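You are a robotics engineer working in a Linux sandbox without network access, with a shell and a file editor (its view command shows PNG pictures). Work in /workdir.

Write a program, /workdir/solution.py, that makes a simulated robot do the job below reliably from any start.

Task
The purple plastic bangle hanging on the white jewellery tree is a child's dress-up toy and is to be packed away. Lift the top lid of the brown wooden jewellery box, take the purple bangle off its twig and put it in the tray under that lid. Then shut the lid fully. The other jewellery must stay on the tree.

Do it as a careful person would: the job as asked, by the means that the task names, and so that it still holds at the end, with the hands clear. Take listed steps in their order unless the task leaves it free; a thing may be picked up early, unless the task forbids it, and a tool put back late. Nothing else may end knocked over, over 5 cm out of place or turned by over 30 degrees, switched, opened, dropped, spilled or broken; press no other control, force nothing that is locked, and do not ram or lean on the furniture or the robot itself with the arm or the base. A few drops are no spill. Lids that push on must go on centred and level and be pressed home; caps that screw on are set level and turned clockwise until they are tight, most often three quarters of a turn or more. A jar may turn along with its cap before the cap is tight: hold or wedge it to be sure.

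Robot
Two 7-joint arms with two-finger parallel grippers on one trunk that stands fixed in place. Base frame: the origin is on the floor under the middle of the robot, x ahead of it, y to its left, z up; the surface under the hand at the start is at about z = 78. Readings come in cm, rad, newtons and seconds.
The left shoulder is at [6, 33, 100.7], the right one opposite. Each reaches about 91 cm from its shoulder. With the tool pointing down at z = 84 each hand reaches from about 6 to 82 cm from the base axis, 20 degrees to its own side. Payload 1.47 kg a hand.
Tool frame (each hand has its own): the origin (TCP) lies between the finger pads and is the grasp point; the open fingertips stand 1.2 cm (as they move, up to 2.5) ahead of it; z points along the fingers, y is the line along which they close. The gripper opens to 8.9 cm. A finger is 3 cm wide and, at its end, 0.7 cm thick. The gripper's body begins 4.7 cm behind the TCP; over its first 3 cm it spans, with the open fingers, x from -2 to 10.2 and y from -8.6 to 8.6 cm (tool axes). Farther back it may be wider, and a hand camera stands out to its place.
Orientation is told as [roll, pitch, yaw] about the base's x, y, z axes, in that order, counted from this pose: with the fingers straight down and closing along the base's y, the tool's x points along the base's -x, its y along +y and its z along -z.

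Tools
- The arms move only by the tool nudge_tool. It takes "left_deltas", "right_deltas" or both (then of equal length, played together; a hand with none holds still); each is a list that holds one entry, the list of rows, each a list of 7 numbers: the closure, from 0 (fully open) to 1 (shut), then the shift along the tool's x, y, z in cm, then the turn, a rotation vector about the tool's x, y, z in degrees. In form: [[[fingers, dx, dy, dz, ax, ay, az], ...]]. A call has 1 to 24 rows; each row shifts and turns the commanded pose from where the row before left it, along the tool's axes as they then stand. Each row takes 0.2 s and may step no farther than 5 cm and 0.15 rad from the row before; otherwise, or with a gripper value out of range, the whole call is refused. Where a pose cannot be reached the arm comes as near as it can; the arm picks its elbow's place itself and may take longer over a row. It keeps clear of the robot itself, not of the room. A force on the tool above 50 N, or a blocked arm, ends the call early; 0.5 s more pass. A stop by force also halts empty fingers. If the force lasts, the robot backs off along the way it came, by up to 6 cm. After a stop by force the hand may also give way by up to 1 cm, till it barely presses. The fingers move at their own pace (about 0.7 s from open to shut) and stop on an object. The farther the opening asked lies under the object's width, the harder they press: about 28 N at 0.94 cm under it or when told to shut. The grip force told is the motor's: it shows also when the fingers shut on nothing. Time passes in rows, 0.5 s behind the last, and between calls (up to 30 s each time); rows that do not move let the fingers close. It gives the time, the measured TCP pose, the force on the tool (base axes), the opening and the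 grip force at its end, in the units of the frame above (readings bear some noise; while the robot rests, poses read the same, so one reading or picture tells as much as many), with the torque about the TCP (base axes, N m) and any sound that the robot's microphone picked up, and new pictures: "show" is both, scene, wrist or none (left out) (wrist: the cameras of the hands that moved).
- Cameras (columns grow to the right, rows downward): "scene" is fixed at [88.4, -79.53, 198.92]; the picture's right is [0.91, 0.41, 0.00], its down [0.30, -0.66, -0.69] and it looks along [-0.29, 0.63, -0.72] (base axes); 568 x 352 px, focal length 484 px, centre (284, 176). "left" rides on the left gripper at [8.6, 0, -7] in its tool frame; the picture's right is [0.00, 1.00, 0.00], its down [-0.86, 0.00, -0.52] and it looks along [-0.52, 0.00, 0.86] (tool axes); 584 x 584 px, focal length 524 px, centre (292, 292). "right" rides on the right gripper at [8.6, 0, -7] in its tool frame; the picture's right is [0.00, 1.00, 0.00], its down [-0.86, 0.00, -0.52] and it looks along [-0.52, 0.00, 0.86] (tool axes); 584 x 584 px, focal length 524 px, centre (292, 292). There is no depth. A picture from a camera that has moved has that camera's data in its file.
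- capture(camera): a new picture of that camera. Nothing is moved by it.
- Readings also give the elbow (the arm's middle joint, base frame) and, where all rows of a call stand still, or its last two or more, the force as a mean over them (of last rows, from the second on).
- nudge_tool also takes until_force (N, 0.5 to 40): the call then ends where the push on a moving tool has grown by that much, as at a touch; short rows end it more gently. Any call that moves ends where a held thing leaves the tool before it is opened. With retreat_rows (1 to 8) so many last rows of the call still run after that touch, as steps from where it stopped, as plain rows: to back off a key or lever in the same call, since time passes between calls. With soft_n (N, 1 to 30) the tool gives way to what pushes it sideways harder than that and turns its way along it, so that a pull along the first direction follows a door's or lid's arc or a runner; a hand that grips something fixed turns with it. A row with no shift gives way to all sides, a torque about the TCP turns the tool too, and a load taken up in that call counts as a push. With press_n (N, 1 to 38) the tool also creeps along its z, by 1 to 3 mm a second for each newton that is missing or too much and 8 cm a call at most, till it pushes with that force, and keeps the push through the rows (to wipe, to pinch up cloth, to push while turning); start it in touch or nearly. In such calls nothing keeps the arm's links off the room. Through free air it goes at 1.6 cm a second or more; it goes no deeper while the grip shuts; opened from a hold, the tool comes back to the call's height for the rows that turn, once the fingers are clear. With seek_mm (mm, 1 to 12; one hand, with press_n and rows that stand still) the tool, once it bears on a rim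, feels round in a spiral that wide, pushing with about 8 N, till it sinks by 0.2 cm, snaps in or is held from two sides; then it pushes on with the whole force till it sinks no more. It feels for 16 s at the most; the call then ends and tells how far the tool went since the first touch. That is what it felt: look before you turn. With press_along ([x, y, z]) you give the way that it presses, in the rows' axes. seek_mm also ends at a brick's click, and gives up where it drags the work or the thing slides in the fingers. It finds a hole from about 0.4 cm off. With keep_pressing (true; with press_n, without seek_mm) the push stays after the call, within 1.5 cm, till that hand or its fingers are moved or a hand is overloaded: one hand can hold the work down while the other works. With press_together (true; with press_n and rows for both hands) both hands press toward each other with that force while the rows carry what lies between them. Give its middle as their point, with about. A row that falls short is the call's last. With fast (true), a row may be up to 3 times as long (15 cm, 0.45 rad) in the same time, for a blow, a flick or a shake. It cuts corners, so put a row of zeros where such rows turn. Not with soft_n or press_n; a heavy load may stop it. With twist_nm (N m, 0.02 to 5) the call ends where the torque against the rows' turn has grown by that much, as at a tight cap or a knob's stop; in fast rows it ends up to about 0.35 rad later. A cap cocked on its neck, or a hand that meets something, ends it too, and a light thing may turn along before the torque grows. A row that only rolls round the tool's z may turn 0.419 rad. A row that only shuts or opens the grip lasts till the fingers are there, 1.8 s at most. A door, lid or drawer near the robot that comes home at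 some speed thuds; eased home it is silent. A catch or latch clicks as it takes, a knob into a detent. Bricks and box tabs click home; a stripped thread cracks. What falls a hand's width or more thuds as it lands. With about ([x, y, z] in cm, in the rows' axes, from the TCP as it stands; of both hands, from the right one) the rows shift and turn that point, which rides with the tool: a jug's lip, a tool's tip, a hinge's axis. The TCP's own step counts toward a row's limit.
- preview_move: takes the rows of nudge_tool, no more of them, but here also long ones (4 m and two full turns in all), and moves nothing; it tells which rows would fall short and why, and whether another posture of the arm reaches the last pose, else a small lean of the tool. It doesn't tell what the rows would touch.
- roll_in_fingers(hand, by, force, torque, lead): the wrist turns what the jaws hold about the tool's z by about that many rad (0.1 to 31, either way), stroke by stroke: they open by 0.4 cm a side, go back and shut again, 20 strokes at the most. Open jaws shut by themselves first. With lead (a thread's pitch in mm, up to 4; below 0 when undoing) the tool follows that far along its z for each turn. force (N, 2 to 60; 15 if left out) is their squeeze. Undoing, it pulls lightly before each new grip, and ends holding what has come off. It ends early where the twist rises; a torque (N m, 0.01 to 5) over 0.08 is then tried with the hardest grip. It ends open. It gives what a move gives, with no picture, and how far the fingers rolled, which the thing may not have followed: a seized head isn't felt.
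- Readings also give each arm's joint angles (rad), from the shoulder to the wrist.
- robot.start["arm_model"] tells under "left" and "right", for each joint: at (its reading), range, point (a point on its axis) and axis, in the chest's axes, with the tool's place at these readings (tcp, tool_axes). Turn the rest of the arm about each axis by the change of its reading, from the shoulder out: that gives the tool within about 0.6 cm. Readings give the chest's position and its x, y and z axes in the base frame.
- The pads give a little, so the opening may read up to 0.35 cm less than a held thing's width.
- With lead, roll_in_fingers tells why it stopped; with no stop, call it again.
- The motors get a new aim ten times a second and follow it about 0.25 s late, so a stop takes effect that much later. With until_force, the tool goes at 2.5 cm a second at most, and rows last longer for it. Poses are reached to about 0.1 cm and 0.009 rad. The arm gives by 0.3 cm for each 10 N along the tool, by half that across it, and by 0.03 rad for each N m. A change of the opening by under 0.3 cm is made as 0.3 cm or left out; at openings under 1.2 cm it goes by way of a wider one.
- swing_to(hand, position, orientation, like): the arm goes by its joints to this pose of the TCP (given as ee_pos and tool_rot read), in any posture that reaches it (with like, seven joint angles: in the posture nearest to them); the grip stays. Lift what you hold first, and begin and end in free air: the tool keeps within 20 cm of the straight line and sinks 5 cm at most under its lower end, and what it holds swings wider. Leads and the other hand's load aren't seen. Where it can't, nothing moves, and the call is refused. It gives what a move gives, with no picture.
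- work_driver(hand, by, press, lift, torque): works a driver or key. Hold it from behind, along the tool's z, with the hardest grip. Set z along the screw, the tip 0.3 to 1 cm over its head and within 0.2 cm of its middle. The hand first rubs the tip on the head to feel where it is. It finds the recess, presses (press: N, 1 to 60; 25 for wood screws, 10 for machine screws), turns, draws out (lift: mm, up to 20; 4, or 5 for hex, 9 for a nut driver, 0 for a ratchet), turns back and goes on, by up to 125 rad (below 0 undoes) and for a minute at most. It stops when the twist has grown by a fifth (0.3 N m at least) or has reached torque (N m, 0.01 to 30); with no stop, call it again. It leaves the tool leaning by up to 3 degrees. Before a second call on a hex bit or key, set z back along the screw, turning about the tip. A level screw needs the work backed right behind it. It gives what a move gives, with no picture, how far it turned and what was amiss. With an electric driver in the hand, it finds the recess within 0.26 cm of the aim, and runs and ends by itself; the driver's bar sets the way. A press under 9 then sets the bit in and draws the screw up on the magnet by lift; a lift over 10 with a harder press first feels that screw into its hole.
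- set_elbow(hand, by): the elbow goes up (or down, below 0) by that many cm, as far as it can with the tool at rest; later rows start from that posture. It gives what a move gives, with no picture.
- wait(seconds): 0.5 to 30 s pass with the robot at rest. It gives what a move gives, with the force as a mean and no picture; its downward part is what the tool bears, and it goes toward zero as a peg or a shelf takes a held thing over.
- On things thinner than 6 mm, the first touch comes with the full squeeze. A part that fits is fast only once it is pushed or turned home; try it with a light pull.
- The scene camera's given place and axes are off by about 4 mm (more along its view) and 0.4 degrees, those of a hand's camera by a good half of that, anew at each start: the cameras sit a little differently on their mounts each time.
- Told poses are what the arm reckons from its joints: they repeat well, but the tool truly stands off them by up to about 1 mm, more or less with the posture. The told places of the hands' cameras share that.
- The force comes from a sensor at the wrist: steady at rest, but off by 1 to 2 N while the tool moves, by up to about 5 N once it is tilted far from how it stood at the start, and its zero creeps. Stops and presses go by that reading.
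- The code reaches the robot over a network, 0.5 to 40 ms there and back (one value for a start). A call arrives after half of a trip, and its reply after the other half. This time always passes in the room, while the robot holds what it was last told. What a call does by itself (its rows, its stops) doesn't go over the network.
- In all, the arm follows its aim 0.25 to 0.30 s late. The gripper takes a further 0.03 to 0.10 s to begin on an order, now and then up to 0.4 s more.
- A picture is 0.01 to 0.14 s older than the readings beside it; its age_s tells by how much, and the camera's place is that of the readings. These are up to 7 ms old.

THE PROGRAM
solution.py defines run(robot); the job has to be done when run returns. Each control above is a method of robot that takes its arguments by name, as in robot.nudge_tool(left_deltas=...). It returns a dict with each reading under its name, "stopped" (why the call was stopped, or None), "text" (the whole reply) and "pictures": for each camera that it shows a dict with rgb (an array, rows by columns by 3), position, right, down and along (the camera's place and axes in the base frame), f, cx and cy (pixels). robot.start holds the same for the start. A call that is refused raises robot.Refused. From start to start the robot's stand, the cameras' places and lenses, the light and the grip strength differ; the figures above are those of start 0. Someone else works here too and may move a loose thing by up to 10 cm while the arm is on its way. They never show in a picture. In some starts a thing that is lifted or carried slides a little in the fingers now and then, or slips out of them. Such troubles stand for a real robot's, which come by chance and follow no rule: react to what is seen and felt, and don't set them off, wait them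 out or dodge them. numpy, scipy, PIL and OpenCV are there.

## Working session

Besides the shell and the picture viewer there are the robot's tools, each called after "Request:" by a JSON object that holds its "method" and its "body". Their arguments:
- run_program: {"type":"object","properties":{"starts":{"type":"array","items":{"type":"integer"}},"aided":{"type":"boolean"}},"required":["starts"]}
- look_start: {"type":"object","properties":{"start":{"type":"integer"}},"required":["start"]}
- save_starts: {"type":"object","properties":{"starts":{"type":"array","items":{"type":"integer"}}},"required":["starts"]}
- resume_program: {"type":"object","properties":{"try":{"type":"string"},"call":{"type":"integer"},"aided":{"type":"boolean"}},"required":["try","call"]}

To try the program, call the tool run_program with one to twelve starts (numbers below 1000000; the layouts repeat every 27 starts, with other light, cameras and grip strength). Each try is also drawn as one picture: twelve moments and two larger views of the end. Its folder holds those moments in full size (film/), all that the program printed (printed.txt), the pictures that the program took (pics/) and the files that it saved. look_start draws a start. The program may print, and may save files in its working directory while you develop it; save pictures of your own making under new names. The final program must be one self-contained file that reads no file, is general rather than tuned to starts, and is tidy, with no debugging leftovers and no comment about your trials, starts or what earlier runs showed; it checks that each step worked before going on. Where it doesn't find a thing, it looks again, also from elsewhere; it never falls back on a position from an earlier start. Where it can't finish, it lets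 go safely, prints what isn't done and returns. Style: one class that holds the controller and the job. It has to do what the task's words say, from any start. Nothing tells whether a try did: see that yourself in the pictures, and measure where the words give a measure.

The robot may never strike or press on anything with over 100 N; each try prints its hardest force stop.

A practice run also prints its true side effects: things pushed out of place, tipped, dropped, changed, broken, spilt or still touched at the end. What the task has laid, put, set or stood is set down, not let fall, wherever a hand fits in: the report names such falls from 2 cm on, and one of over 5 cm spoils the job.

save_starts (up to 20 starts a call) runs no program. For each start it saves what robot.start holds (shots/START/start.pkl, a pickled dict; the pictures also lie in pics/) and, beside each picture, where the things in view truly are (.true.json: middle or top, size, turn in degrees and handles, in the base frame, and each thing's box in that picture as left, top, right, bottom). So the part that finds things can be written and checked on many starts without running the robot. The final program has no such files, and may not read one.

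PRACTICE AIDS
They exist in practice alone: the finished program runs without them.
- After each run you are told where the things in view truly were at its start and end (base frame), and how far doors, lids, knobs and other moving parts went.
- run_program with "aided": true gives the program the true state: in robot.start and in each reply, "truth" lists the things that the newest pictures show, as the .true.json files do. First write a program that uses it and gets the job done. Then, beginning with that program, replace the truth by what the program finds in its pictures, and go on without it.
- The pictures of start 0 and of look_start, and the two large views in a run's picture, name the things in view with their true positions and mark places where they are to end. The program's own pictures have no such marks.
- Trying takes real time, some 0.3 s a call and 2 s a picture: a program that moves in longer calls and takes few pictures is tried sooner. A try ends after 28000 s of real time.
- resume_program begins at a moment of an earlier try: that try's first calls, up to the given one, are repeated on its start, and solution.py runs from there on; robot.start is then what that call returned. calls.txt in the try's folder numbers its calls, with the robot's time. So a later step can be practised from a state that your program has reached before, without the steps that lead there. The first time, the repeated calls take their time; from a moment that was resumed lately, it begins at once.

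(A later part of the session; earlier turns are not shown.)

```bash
                                 (0.0 if angle > 45 else LID_OPEN, reach, swing)):
            box = self.locate_box(picture, hand, np.r_[self.box[:4], lid], far, turned, 0.02)
            if box is not None:
                self.box = box
                return True
        return False

    def search_box(self, picture, hand):
        """Looks for the box anywhere in the picture."""
        ray = rays(picture, (picture["cx"], 0.8 * picture["cy"]))
        middle = picture["position"] + ray * (TABLE + 13 - picture["position"][2]) / ray[2]
        for lid in (0.0, LID_OPEN):
            box = self.locate_box(picture, hand, np.r_[middle[:2], TABLE, 0.0, lid], 22.0, 40.0, 0.5)
            if box is not None:
                return list(box)
        return None

    def locate_box(self, picture, hand, guess, reach, swing, height_doubt):
        """Slides and turns the box's edges over the picture, then fits the best matches closely."""
        hidden = self.finger_shadow(picture, self.gap(hand))
        maps = self.edge_maps(picture, hidden, 5)
        edges, on_tab = self.box_edges(picture, guess, 40)
        if len(on_tab) < 10:
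            return None
        step = 5 * np.linalg.norm(edges(guess).mean((0, 1)) - picture["position"]) / picture["f"]
        line = np.arange(-reach, reach + step, step)
        shifts = np.array(list(itertools.product(line, line, [0.0])))
        matches = []
        for yaw in np.arange(-swing, swing + 1e-6, 5.5 * step):
            box = guess + (0, 0, 0, yaw, 0)
            scores = self.edge_scores(picture, maps, edges(box), np.where(on_tab, 2.0, 1.0), shifts)
            matches.append((scores.max(), box + np.r_[shifts[scores.argmax()], 0, 0]))
        best, best_share = None, 0.0
        doubt = np.array([1.0, 1.0, height_doubt, 6.0, 0.05 if height_doubt > 0.1 else 2.0])
        for _, box in sorted(matches, key=lambda match: -match[0])[:3]:
            edges, on_tab = self.box_edges(picture, box, 22)
            box, found, visible = self.fit_edges(picture, edges, box, doubt, hidden)
            share = found.sum() / max(visible.sum(), 1)
            if found.sum() >= 25 and (found & on_tab).sum() >= 2 and share > best_share:
                best, best_share = box, share
        self.note("box", best, best_share)
        return best if best_share > 0.62 else None

    def box_edges(self, picture, box, length):
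        """The pieces of the box's edges that the camera can see, as a function of the box pose."""
        lid = np.vstack([cuboid_edges(*LID), cuboid_edges(*TAB)])
        if box[4] < 6:
            lid = lid[(lid[:, :, 2] > HINGE[2]).all(1)]
        rim = [edge for edge in cuboid_edges(*BODY) if (edge[:, 2] > 0).all()]
        pieces = np.vstack([lid, rim, cuboid_edges(*TRAY)])
        on_lid = np.arange(len(pieces)) < len(lid)

        def placed(pose):
            return box_to_base(np.where(on_lid[:, None, None], with_lid(pieces, pose[4]), pieces), pose)

        on_tab = on_lid & (np.abs(pieces[:, 0, 1]) < 2)
        index, pieces = self.cut_edges(pieces, project(picture, placed(box)), length)
        on_lid, on_tab = on_lid[index], on_tab[index]
        eye, middles = base_to_box(picture["position"], box), base_to_box(placed(box).mean(1), box)
        visible = np.linalg.norm(np.diff(project(picture, placed(box)), axis=1)[:, 0], axis=1) > 6
        for part in (LID, TAB):
            enter, leave = cuboid_crossing(with_lid(eye, -box[4]), with_lid(middles, -box[4]), *part)
            visible &= (leave < enter + 1e-4) | (enter > 0.999)
        enter, leave = cuboid_crossing(eye, middles, *BODY)
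        tray_enter, tray_leave = cuboid_crossing(eye, middles, *TRAY)
        through_tray = (tray_enter < enter + 1e-4) & (tray_leave > 0.999)
        visible &= (leave < enter + 1e-4) | (enter > 0.999) | through_tray
        pieces, on_lid = pieces[visible], on_lid[visible]
        return placed, on_tab[visible]

    # ------------------------------------------------------------------ the bangle

    def holds_bangle(self):
        return self.opening[LEFT] < BANGLE_WIDTH and self.gap(LEFT) > BANGLE_WIDTH - 0.55

    def check_bangle(self):
        if not self.holds_bangle():
            raise RuntimeError("the bangle is not in the fingers")

    def in_tray(self, centre, axis):
        x, y, z = base_to_box(centre, self.box)
        return abs(x) < 4.2 and abs(y) < 8.7 and abs(z - TRAY[0][2] - BANGLE_BAND) < 1.0 and abs(axis[2]) > 0.96

    def hangs(self, centre, axis):
        return abs(axis[2]) < 0.5 and centre[2] > TABLE + 17

    def find_bangle(self):
        """Looks toward the tree, and then over the table, till the bangle is seen."""
        self.rest_left()
        self.set_gap(LEFT, WIDEST)
        tree = [(50, 28, 112, -20, 92), (48, 34, 112, 15, 92), (48, 20, 116, -45, 92), (50, 28, 118, -20, 110)]
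        table = [(40, 24, 114, -20, 35), (50, 24, 114, -20, 62), (40, 4, 116, -25, 38), (48, 8, 117, -30, 66),
                 (42, 44, 114, 20, 50), (34, 34, 114, -60, 15)]
        if self.twig is not None:
            seen = self.see_bangle(RIGHT)
            if seen is not None:
                return seen
        for view in tree + table if self.twig is None else table[:2] + tree[:1] + table[2:] + tree[1:]:
            self.move(LEFT, [view])
            seen = self.see_bangle(LEFT)
            if seen is not None:
                return seen
        raise RuntimeError("the purple bangle is not to be seen")

    def take_bangle(self, centre, axis):
        if self.hangs(centre, axis):
            self.take_off_twig(centre, axis)
        else:
            self.pick_up(centre, axis)

    def take_off_twig(self, centre, axis):
        """Grips the ring across its width, lifts it clear of the twig and draws it off along it."""
        def grip_pose():
            inward = axis * np.sign(axis @ (centre - self.shoulder(LEFT)))
            return shifted(np.r_[centre, bearing(inward), 90.0], back=0.8)

        pose = self.pose(LEFT)
        self.move(LEFT, [np.r_[pose[:2], max(pose[2], 112), grip_pose()[3], 80.0]])
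        for back in (15.0, 7.0, 7.0, 7.0):
            aimed = centre
            self.move(LEFT, [shifted(grip_pose(), back=back)], step=3.0)
            seen = self.see_bangle(LEFT)
            if seen is None or not self.hangs(*seen):
                raise RuntimeError("the bangle does not hang where it was seen")
            centre, axis = seen
            if back < 10 and np.linalg.norm(centre - aimed) < 0.6:
                break
        else:
            raise RuntimeError("the bangle does not hang still")
        pose = grip_pose()
        self.twig = pose
        if not self.move(LEFT, [pose], step=0.5, touch=4.0):
            raise RuntimeError("the fingers met something short of the bangle")
        self.set_gap(LEFT, BANGLE_WIDTH - 1.1)
        self.check_bangle()
        way_off = [shifted(pose, back=0.6, up=1.5), shifted(pose, back=2.0, up=2.3), shifted(pose, back=6.0, up=2.3)]
        if not self.move(LEFT, way_off, step=0.5, touch=4.0):
            self.move(LEFT, [way_off[0], shifted(pose, up=0.2)], step=0.5)
            self.set_gap(LEFT, WIDEST)
            raise RuntimeError("the bangle caught on the tree")
        self.move(LEFT, [shifted(pose, back=14.0, up=1.0)], step=2.5)
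        self.check_bangle()

    def pick_up(self, centre, axis):
        """Takes a fallen bangle from above, across its width."""
        for _ in range(3):
            aimed = centre
            pose = self.plan_pick(centre, axis)
            above = shifted(pose, back=8.0)
            self.travel(above)
            seen = self.see_bangle(LEFT)
            if seen is None:
                raise RuntimeError("the bangle does not lie where it was seen")
            centre, axis = seen
            if np.linalg.norm(centre - aimed) < 0.6:
                break
        else:
            raise RuntimeError("the bangle does not lie still")
        pose = self.plan_pick(centre, axis, pose)
        self.move(LEFT, [shifted(pose, back=4.0)], step=2.0)
        self.move(LEFT, [pose], step=0.3, touch=4.0)
        if np.linalg.norm(self.pose(LEFT)[:3] - pose[:3]) > 0.5:
            raise RuntimeError("the fingers met something short of the bangle")
        self.set_gap(LEFT, BANGLE_WIDTH - 1.1)
        self.move(LEFT, [shifted(pose, back=8.0)], step=1.5)
        self.check_bangle()

    def plan_pick(self, centre, axis, like=None):
        """The grip on a lying bangle that keeps the hand best clear of the box and the tree."""
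        axis = axis * np.sign(axis[2])
        outward = bearing(centre - self.shoulder(LEFT))
        choices = itertools.product(outward + np.arange(-150, 151, 15), (0, 15, -15, 30, -30, 45, -45, 60))
        hull = np.vstack([np.array(list(itertools.product(*np.linspace(low, high, 5).T))) for low, high in HAND_PARTS])
        best, best_cost = None, np.inf
        for azimuth, tilt in choices if like is None else [like[3:]]:
            axes = tool_axes(azimuth, tilt)
            lean = np.radians(abs(tilt))
            pose = np.r_[centre - axes[:, 2] * fingertip_lead(BANGLE_WIDTH), azimuth, tilt]
            pose[:3] += 0.45 * axes[:, 2] + max(1.4 * np.sin(lean) - 0.3, 0) * np.sign(tilt) * axes[:, 0]
            room = min(self.room_round(shifted(pose, back)[:3] + hull @ axes.T) for back in (0.0, 4.0, 8.0))
            wrist = shifted(pose, back=8.0 + 24.7)[:3] - self.shoulder(LEFT)
            stretch = np.linalg.norm(wrist) - 7.6 * np.linalg.norm(np.cross(unit(wrist), axes[:, 2]))
            cost = (20 * max(1.5 - room, 0) + 5 * max(stretch - 61, 0) + abs(tilt) / 10
                    + 60 * max(abs(axes[:, 1] @ axis) - 0.12, 0) + abs(azimuth - outward + 90) / 60)
            if (room > 0.2 or like is not None) and cost < best_cost:
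                best, best_cost = pose, cost
        if best is None:
            raise RuntimeError("the hand has no room where the bangle lies")
        return best

    def room_round(self, points):
        """The least distance of the points from the box's walls, its lid and the tree's side."""
        local = base_to_box(points, self.box)
        hollow = cuboid_distance(local, TRAY[0], (*TRAY[1][:2], 100.0))
        room = min(np.maximum(cuboid_distance(local, *BODY), -hollow)[local[:, 2] > 0].min(initial=99),
                   cuboid_distance(with_lid(local, -self.box[4]), *LID).min())
        if self.twig is not None:
            before_tree = (self.twig[:3] - points) @ tool_axes(*self.twig[3:])[:, 2]
            room = min(room, before_tree[points[:, 2] > TABLE + 9].min(initial=99))
        return room

    def lay_in_tray(self):
        """Brings the bangle beside the box, looks how box and bangle sit, and sets it down."""
        for _ in range(3):
            aimed = self.box.copy()
            beside = np.r_[box_to_base((-2.0, 25.0, 21.0), self.box), self.box[3] - 180, 0.0]
            self.travel(beside)
            self.check_bangle()
            self.watch_box()
            if np.linalg.norm(self.box[:2] - aimed[:2]) < 2:
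                break
        spot = box_to_base((-0.8, 4.0, TRAY[0][2]), self.box)
        self.move(LEFT, [np.r_[spot + 11 * UP, self.box[3] - 180, 0.0]], step=3.0)
        self.set_down(np.r_[spot, self.box[3] - 180, 0.0])

    def set_down(self, spot):
        """Lowers the held bangle onto the spot till the hand feels it, lets go and rises."""
        self.check_bangle()
        seen = self.see_bangle(LEFT, [tool_axes(*spot[3:])[:, 2]])
        pose = shifted(spot, up=fingertip_lead(BANGLE_WIDTH))
        if seen is not None:
            pose[:2] -= np.clip((seen[0] - self.pose(LEFT)[:3])[:2], -1.5, 1.5)
        self.move(LEFT, [shifted(pose, up=5.5)], step=2.5)
        self.move(LEFT, [shifted(pose, up=1.2)], step=0.5, touch=8.0)
        self.check_bangle()
        self.move(LEFT, [shifted(pose, up=-0.6)], step=0.15, touch=3.0)
        if not -0.55 < self.pose(LEFT)[2] - pose[2] < 1.5:
            self.move(LEFT, [shifted(pose, up=10.0)], step=2.5)
            raise RuntimeError("the hand did not feel the surface at its height")
        self.set_gap(LEFT, BANGLE_WIDTH + 1.3)
        self.move(LEFT, [shifted(pose, up=2.5)], step=0.8)
        self.move(LEFT, [shifted(pose, up=12.0)], step=2.5)

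    def travel(self, goal):
        """Takes the left hand to the goal by the first of a few ways that clears box and tree."""
        start = self.pose(LEFT)
        start[3], goal[3] = self.unwound(LEFT, start), self.unwound(LEFT, goal)
        hull = np.vstack([np.array(list(itertools.product(*np.linspace(low, high, 4).T))) for low, high in HAND_PARTS])
        side = np.r_[box_to_base((-4.0, 32.0, 25.0), self.box), goal[3:]]
        top = TABLE + 36
        ways = [[goal], [side, goal],
                [np.r_[start[:2], max(start[2], TABLE + 22), start[3:]], side,
                 np.r_[goal[:2], max(goal[2], TABLE + 22), goal[3:]], goal],
                [np.r_[start[:2], top, start[3:]], np.r_[goal[:2], top, goal[3:]], goal]]

        def room(way):
            poses = np.vstack([np.linspace(a, b, 10) for a, b in zip([start] + way, way)])
            return min(self.room_round(pose[:3] + hull @ tool_axes(*pose[3:]).T) for pose in poses)

        rooms = [min(room(way), 3.0) for way in ways]
        self.move(LEFT, ways[int(np.argmax(np.array(rooms) > max(rooms) - 0.1))], step=3.5)

    def rest_left(self):
        """Takes the left hand back from the tree or up from the table, out of the right hand's way."""
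        pose = self.pose(LEFT)
        if self.opening[LEFT] < BANGLE_WIDTH and not self.holds_bangle():
            self.set_gap(LEFT, WIDEST)
        if self.twig is not None and np.linalg.norm(pose[:3] - self.twig[:3]) < 10:
            self.move(LEFT, [shifted(pose, back=12.0)], step=2.0)
        elif pose[2] < TABLE + 20:
            self.move(LEFT, [shifted(pose, back=8.0)], step=2.0)
        rest = np.array([36.0, 27.0, 112.0, -110.0, 0.0])
        if self.box is None:
            self.move(LEFT, [rest])
        elif np.abs(self.pose(LEFT) - rest).max() > 2:
            self.travel(rest)

    def see_bangle(self, hand, axes=None):
        """The bangle's centre and axis from a new picture, or None."""
        picture = self.picture(hand)
        if axes is None:
            axes = [UP] + [turn("z", bearing(picture["along"]) + yaw)[:, 0] for yaw in (-35, 0, 35)]
        colour = cv2.GaussianBlur(picture["rgb"].astype(np.float32), (0, 0), 1.0)
        purple = (np.minimum(colour[..., 0], colour[..., 2]) - colour[..., 1]) / (colour.max(2) + 25)
        _, labels, stats, _ = cv2.connectedComponentsWithStats(cv2.dilate(np.uint8(purple > 0.06), np.ones((9, 9))))
        best, best_match = None, 0.0
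        for label in 1 + np.argsort(-stats[1:, cv2.CC_STAT_AREA])[:4]:
            blob = labels == label
            mask = blob & (purple > max(0.05, 0.45 * np.percentile(purple[blob & (purple > 0.06)], 80)))
            if max(stats[label, 2:4]) < 45 or mask.sum() < 80:
                continue
            for axis in axes:
                ring, match = self.fit_ring(picture, mask, axis)
                if match > best_match and ring[0][2] > TABLE - 2:
                    best, best_match = ring, match
        self.note("ring", best, best_match)
        return best if best_match > 0.4 else None

    def fit_ring(self, picture, mask, first_axis):
        """Fits the bangle's shape to purple pixels; gives (centre, axis) and how well it matches."""
        eye, focal = picture["position"], picture["f"]
        outline = mask & (cv2.erode(np.uint8(mask), np.ones((3, 3))) == 0)
        body_pixels, outline_pixels = [np.argwhere(m)[np.linspace(0, m.sum() - 1, 400).astype(int), ::-1]
                                       for m in (mask, outline)]
        body_rays, outline_rays = rays(picture, body_pixels), rays(picture, outline_pixels)
        middle, sides, _ = cv2.minAreaRect(np.float32(body_pixels))
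        size, ray = max(sides), rays(picture, middle)
        across = circle(first_axis, 4)[:2]

        def axis_of(x):
            return unit(first_axis + x[3:5] @ across)

        def misses(x, lines):
            """In pixels, how far lines of sight pass from the band's middle, and its half width there."""
            axis = axis_of(x)
            spokes = circle(axis, 72)
            spokes = spokes[np.argmax(lines @ unit(x[:3] + BANGLE_RADIUS * spokes - eye).T, 1)]
            way = x[:3] + BANGLE_RADIUS * spokes - eye
            normal = unit(np.cross(np.cross(axis, spokes), lines))
            half = np.hypot(BANGLE_BAND * (normal @ axis), BANGLE_WALL * np.sum(normal * spokes, 1))
            return np.array([np.abs(np.sum(way * normal, 1)), half]) * focal / np.linalg.norm(way, axis=1)

        x = np.r_[eye + ray * BANGLE_WIDTH * focal / size / (ray @ picture["along"]), 0, 0]
        x = least_squares(lambda x: misses(x, body_rays)[0], x, loss="cauchy", f_scale=size / 12,
                          x_scale=[1, 1, 1, 0.2, 0.2], max_nfev=25).x
        x = least_squares(lambda x: np.r_[np.subtract(*misses(x, outline_rays)) - x[5], x[5]], np.r_[x, 0],
                          loss="cauchy", f_scale=size / 80, x_scale=[1, 1, 1, 0.2, 0.2, 3], max_nfev=25).x
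        explained = np.mean(np.subtract(*misses(x, body_rays)) < 1.5)
        on_outline = np.mean(np.abs(np.subtract(*misses(x, outline_rays)) - x[5]) < 1.5 + size / 100)
        line = np.float32(project(picture, x[:3] + BANGLE_RADIUS * circle(axis_of(x), 72)))
        covered = cv2.remap(cv2.dilate(np.float32(mask), np.ones((3, 3))), line[None], None, cv2.INTER_NEAREST).mean()
        return (x[:3], axis_of(x)), explained * on_outline * covered

    # ------------------------------------------------------------------ pictures and edges

    def picture(self, hand, picture=None):
        """A picture of a hand's camera, its place corrected for how it sits on its mount."""
        picture = dict(picture or self.robot.capture(camera=hand)["pictures"][hand])
        axes = np.array([picture["right"], picture["down"], picture["along"]]).T @ CAMERA_AXES
        if self.mount[hand] is None and self.gap(hand) > WIDEST - 0.2:
            self.mount[hand] = self.mount_offset(picture, axes)
        if self.mount[hand] is not None:
            picture["position"] = picture["position"] + axes @ self.mount[hand]
        return picture

    def mount_offset(self, picture, axes):
        """How far the camera sits off its told place, from where it sees the open fingers."""
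        y = WIDEST / 2
        edges = np.array([[(-1.1, y, 1.15), (1.0, y, 1.15)], [(-1.42, y, 0.8), (-1.42, y, -0.9)],
                          [(1.58, y + 0.7, 0.8), (1.58, y + 0.7, 0.2)], [(1.58, y + 0.2, 1.0), (1.58, y + 0.6, 1.0)]])
        edges = picture["position"] + (np.vstack([edges, edges * (1, -1, 1)]) - CAMERA) @ axes.T
        _, pieces = self.cut_edges(edges, project(picture, edges), 12)
        line = np.arange(-0.77, 0.78, 0.07)
        offsets = np.array(list(itertools.product(line, line, line)))
        nothing = np.zeros(picture["rgb"].shape[:2], bool)
        scores = self.edge_scores(picture, self.edge_maps(picture, nothing, 3), pieces,
                                  np.ones(len(pieces)), -offsets @ axes.T)
        offset, found, visible = self.fit_edges(picture, lambda offset: pieces - axes @ offset,
                                                offsets[scores.argmax()], np.full(3, 0.5), nothing)
        self.note("mount", offset, found.sum() / visible.sum())
        return offset if found.sum() > 0.7 * visible.sum() else None

    @staticmethod
    def finger_shadow(picture, gap):
        """The pixels that the fingers may hide."""
        row, column = np.indices(picture["rgb"].shape[:2])
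        below = row - picture["cy"]
        free = (gap / 2 - 0.4) * picture["f"] / 13.5 - 0.1 * np.maximum(below - 190, 0)
        return (below > 0.08 * picture["f"]) & (np.abs(column - picture["cx"]) > free)

    @staticmethod
    def tones(picture):
        return cv2.GaussianBlur(np.log(picture["rgb"].astype(np.float32) + 15), (0, 0), 0.8)

    @staticmethod
    def cut_edges(edges, pixels, length):
        """Cuts edges into pieces about that many pixels long; gives each piece's edge and the pieces."""
        counts = np.clip(np.round(np.linalg.norm(pixels[:, 1] - pixels[:, 0], axis=1) / length), 1, 30).astype(int)
        index = np.repeat(np.arange(len(edges)), counts)
        spans = np.vstack([(np.arange(count)[:, None] + (0.1, 0.9)) / count for count in counts])
        return index, edges[index, :1] + spans[..., None] * np.diff(edges[index], axis=1)

    def edge_maps(self, picture, hidden, slack):
        """For twelve directions, how much of an edge runs that way near each pixel."""
        tones = self.tones(picture)
        along_x, along_y = [cv2.Sobel(tones, cv2.CV_32F, *order, scale=0.25) for order in ((1, 0), (0, 1))]
        maps = []
        for angle in np.arange(12) * np.pi / 12:
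            way = np.float32([np.cos(angle), np.sin(angle)])
            stroke = np.zeros((11, 11), np.float32)
            cv2.line(stroke, *[tuple(np.round(5 + end * way).astype(int).tolist()) for end in (-5, 5)], 1)
            edge = cv2.filter2D(along_y * way[0] - along_x * way[1], -1, stroke / stroke.sum())
            edge = np.linalg.norm(edge, axis=2)
            edge = cv2.blur(cv2.dilate(edge / (edge + 0.06), np.ones((slack, slack))), (3, 3))
            edge -= 0.6 * cv2.blur(edge, (61, 61))
            edge[hidden] = edge.mean()
            maps.append(np.pad(edge, 1, constant_values=edge.mean()))
        return np.array(maps)

    @staticmethod
    def edge_scores(picture, maps, pieces, weights, shifts):
        """How well the edge pieces match the picture when they are moved by each of the shifts."""
        way = np.diff(project(picture, pieces), axis=1)[:, 0]
        direction = np.round(np.arctan2(way[:, 1], way[:, 0]) * 12 / np.pi).astype(int) % 12
        axes = np.array([picture["right"], picture["down"], picture["along"]]).T
        points = np.float32((pieces.mean(1) - picture["position"]) @ axes) + np.float32(shifts @ axes)[:, None]
        scale = np.float32(picture["f"]) / np.maximum(points[..., 2], 1)
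        column = np.clip(points[..., 0] * scale + picture["cx"] + 1, 0, maps.shape[2] - 1).astype(np.int32)
        row = np.clip(points[..., 1] * scale + picture["cy"] + 1, 0, maps.shape[1] - 1).astype(np.int32)
        return maps[direction, row, column] @ weights / weights.sum()

    def fit_edges(self, picture, model, guess, doubt, hidden):
        """Adjusts the guess till model(guess), a list of edge pieces, lies on the picture's edges.

        Gives the result, which pieces found their edge, and which were in view.
        """
        tones = self.tones(picture)
        limit = np.array(tones.shape[1::-1]) - 1
        x = guess
        for window in (6.0, 4.0, 2.5):
            ends = project(picture, model(x))
            middles, way = ends.mean(1), ends[:, 1] - ends[:, 0]
            normals = unit(way[:, ::-1] * (-1, 1))
            column, row = np.clip(middles, 0, limit).astype(int).T
            visible = ((ends > 2) & (ends < limit - 2)).all((1, 2)) & ~hidden[row, column]
            offsets = np.arange(-window - 1, window + 1.01, 0.5)
            samples = (middles[:, None, None] + offsets[:, None, None] * normals[:, None, None]
                       + np.linspace(-0.5, 0.5, 9)[:, None] * way[:, None, None])
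            profiles = cv2.remap(tones, np.float32(samples.reshape(len(ends), -1, 2)), None, cv2.INTER_LINEAR,
                                 borderMode=cv2.BORDER_REPLICATE).reshape(len(ends), -1, 9, 3).mean(2)
            slopes, offsets = np.linalg.norm(profiles[:, 4:] - profiles[:, :-4], axis=2), offsets[2:-2]
            peaks = np.argmax(slopes * np.exp(-0.5 * (offsets / window) ** 2), 1)
            inner = np.clip(peaks, 1, len(offsets) - 2)
            before, peak, after = [slopes[np.arange(len(ends)), inner + k] for k in (-1, 0, 1)]
            usable = visible & (peaks == inner) & (peak > 0.03)
            fine = np.clip(0.25 * (before - after) / np.minimum(before - 2 * peak + after, -1e-6), -0.5, 0.5)
            targets = middles + (offsets[inner] + fine)[:, None] * normals
            weights = usable * np.sqrt(np.minimum(peak / 0.15, 1))

            def errors(x):
                return np.sum((project(picture, model(x)).mean(1) - targets) * normals, 1)

            x = least_squares(lambda x: np.r_[weights * errors(x), (x - guess) / doubt], x, x_scale=doubt,
                              loss="cauchy", f_scale=window / 3, max_nfev=15).x
        return x, usable & (np.abs(errors(x)) < 1.5), visible

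    # ------------------------------------------------------------------ moving

    def gap(self, hand):
        return self.reading[hand + "_finger_gap"]

    def shoulder(self, hand):
        return np.add(self.robot.start["chest position"], self.robot.start["arm_model"][hand]["point"][0])

    def axes(self, hand):
        return Rotation.from_euler("xyz", self.reading[hand + "_tool_rot"]).as_matrix() @ np.diag([-1.0, 1.0, -1.0])

    def pose(self, hand):
        axes = self.axes(hand)
        return np.r_[self.reading[hand + "_ee_pos"], wrap(bearing(axes[:, 1]) + 90),
                     np.degrees(np.arctan2(axes[2, 0], -axes[2, 2]))]

    def unwound(self, hand, pose):
        """The pose's azimuth, counted so that the wrist never rolls through the end of its range."""
        outward = bearing(pose[:3] - self.shoulder(hand))
        return outward + wrap(pose[3] - outward)

    def move(self, hand, poses, step=4.0, gap=None, touch=None):
        """Goes through the poses, step cm a row. With touch (N), tells whether nothing was met."""
        if gap is not None:
            self.opening[hand] = gap
        closure = 1 - self.opening[hand] / WIDEST
        here, axes, rows = self.pose(hand), self.axes(hand), []
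        here[3] = self.unwound(hand, here)
        for pose in poses:
            goal = np.r_[pose[:3], self.unwound(hand, np.asarray(pose)), pose[4]]
            count = int(max(np.linalg.norm(goal[:3] - here[:3]) / step, np.linalg.norm(goal[3:] - here[3:]) / 7)) + 1
            for there in np.linspace(here, goal, count + 1)[1:]:
                new_axes = tool_axes(*there[3:])
                twist = Rotation.from_matrix(axes.T @ new_axes).as_rotvec(degrees=True)
                parts = int(np.linalg.norm(twist) / 8.4) + 1
                for _ in range(parts):
                    rows.append(np.r_[closure, (there[:3] - here[:3]) @ axes / parts, twist / parts].tolist())
                    axes = axes @ Rotation.from_rotvec(twist / parts, degrees=True).as_matrix()
                here = there
        options = {} if touch is None else {"until_force": touch}
        for first in range(0, len(rows), 24):
            self.reading = self.robot.nudge_tool(**{hand + "_deltas": [rows[first:first + 24]]}, **options)
            self.note("move", hand, here)
            if self.reading["stopped"]:
                if touch is not None:
                    return False
                raise RuntimeError(f"the {hand} hand was stopped: {self.reading['stopped']}")
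        if np.linalg.norm(self.pose(hand)[:3] - here[:3]) > 1.5:
            raise RuntimeError(f"the {hand} hand does not reach {np.round(here[:3])}")
        return True

    def set_gap(self, hand, gap):
        self.opening[hand] = gap
        row = [1 - gap / WIDEST, 0, 0, 0, 0, 0, 0]
        self.reading = self.robot.nudge_tool(**{hand + "_deltas": [[row, row]]})
        self.note("grip", hand, gap)

    def note(self, *what):
        pass


def run(robot):
    BanglePacker(robot).run()
E
python3 - <<'E'
s=open('/workdir/dev/main.py').read()
s=s.replace('''            self.box = self.box or self.search_box(picture, hand)
''','''            if self.box is None:
                self.box = self.search_box(picture, hand)
''').replace("return list(box)","return box")
open('/workdir/dev/main.py','w').write(s)
E
cat > dev/hook.py <<'E'


# ---- development hook
import builtins, pickle
np.set_printoptions(precision=2, suppress=True, linewidth=250)
def _log(*a):
    with open("log.txt", "a") as f: builtins.print(*a, file=f)
def _truth(self):
    T = {t["name"]: t for t in self.reading.get("truth") or []}
    out = []
    if "jewellery box lid" in T: out += ["| lid", T["jewellery box lid"]["now"], T["jewellery box lid"]["pivot"]]
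    if "purple bangle" in T:
        c = np.array(T["purple bangle"]["centre"]); out += ["B", c, T["purple bangle"]["tilt"], (c - self.pose(LEFT)[:3]) @ self.axes(LEFT)]
    return out
def _note(self, kind, *what):
    r = self.reading
    if kind == "move":
        h, goal = what; e = self.pose(h) - goal; e[3] = wrap(e[3])
        _log(r["clock"], "move", h, goal, "err", e, "F", r[h + "_contact_force"], "gap", r[h + "_finger_gap"], "q", np.array(r[h + "_joint angles"]), (r["stopped"] or "")[:70], r.get("heard") or "", *_truth(self))
    elif kind == "grip":
        _log(r["clock"], "grip", *what, "gap", r[what[0] + "_finger_gap"], "F", r[what[0] + "_contact_force"], r.get("heard") or "", *_truth(self))
    else:
        _log(r["clock"], kind, *what)
BanglePacker.note = _note
def print(*a):
    _log("PRINT", *a); builtins.print(*a)
E
cat dev/main.py dev/hook.py > solution.py; python3 - <<'E'
import sys; sys.path.insert(0,'/workdir/dev')
import main as m, numpy as np, types, time
from data import *
from truth import truth
O=[];Q=[];E=[]
for s in range(40):
    r=types.SimpleNamespace(start=start(s)); b=m.BanglePacker(r); notes=[]
    b.note=lambda *a: notes.append(a)
    t=time.time(); b.find_box_at_start()
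    O+=[n[1] for n in notes if n[0]=='mount']; Q+=[n[2] for n in notes if n[0]=='mount']
    c=truth(s)['jewellery box lid']['centre']; E.append([*(b.box-[c[0],c[1],78,0,0]),[n[2] for n in notes if n[0]=='box'][-1],time.time()-t])
print(np.mean(O,0),np.std(O,0),np.sort(Q)[:8]); print(np.mean(E,0),np.std(E,0),np.abs(E).max(0),np.min(E,0),sep='\n')
E
```

```text
[-0.03 -0.01  0.01] [0.18 0.15 0.22] [0.62 0.81 0.81 0.81 0.81 0.81 0.81 0.81]
[-0.01 -0.03 -0.12 -0.17  0.    0.88  0.95]
[0.13 0.13 0.11 0.15 0.01 0.04 0.16]
[0.27 0.4  0.31 0.51 0.01 0.97 1.54]
[-0.21 -0.4  -0.31 -0.51 -0.01  0.79  0.79]
```

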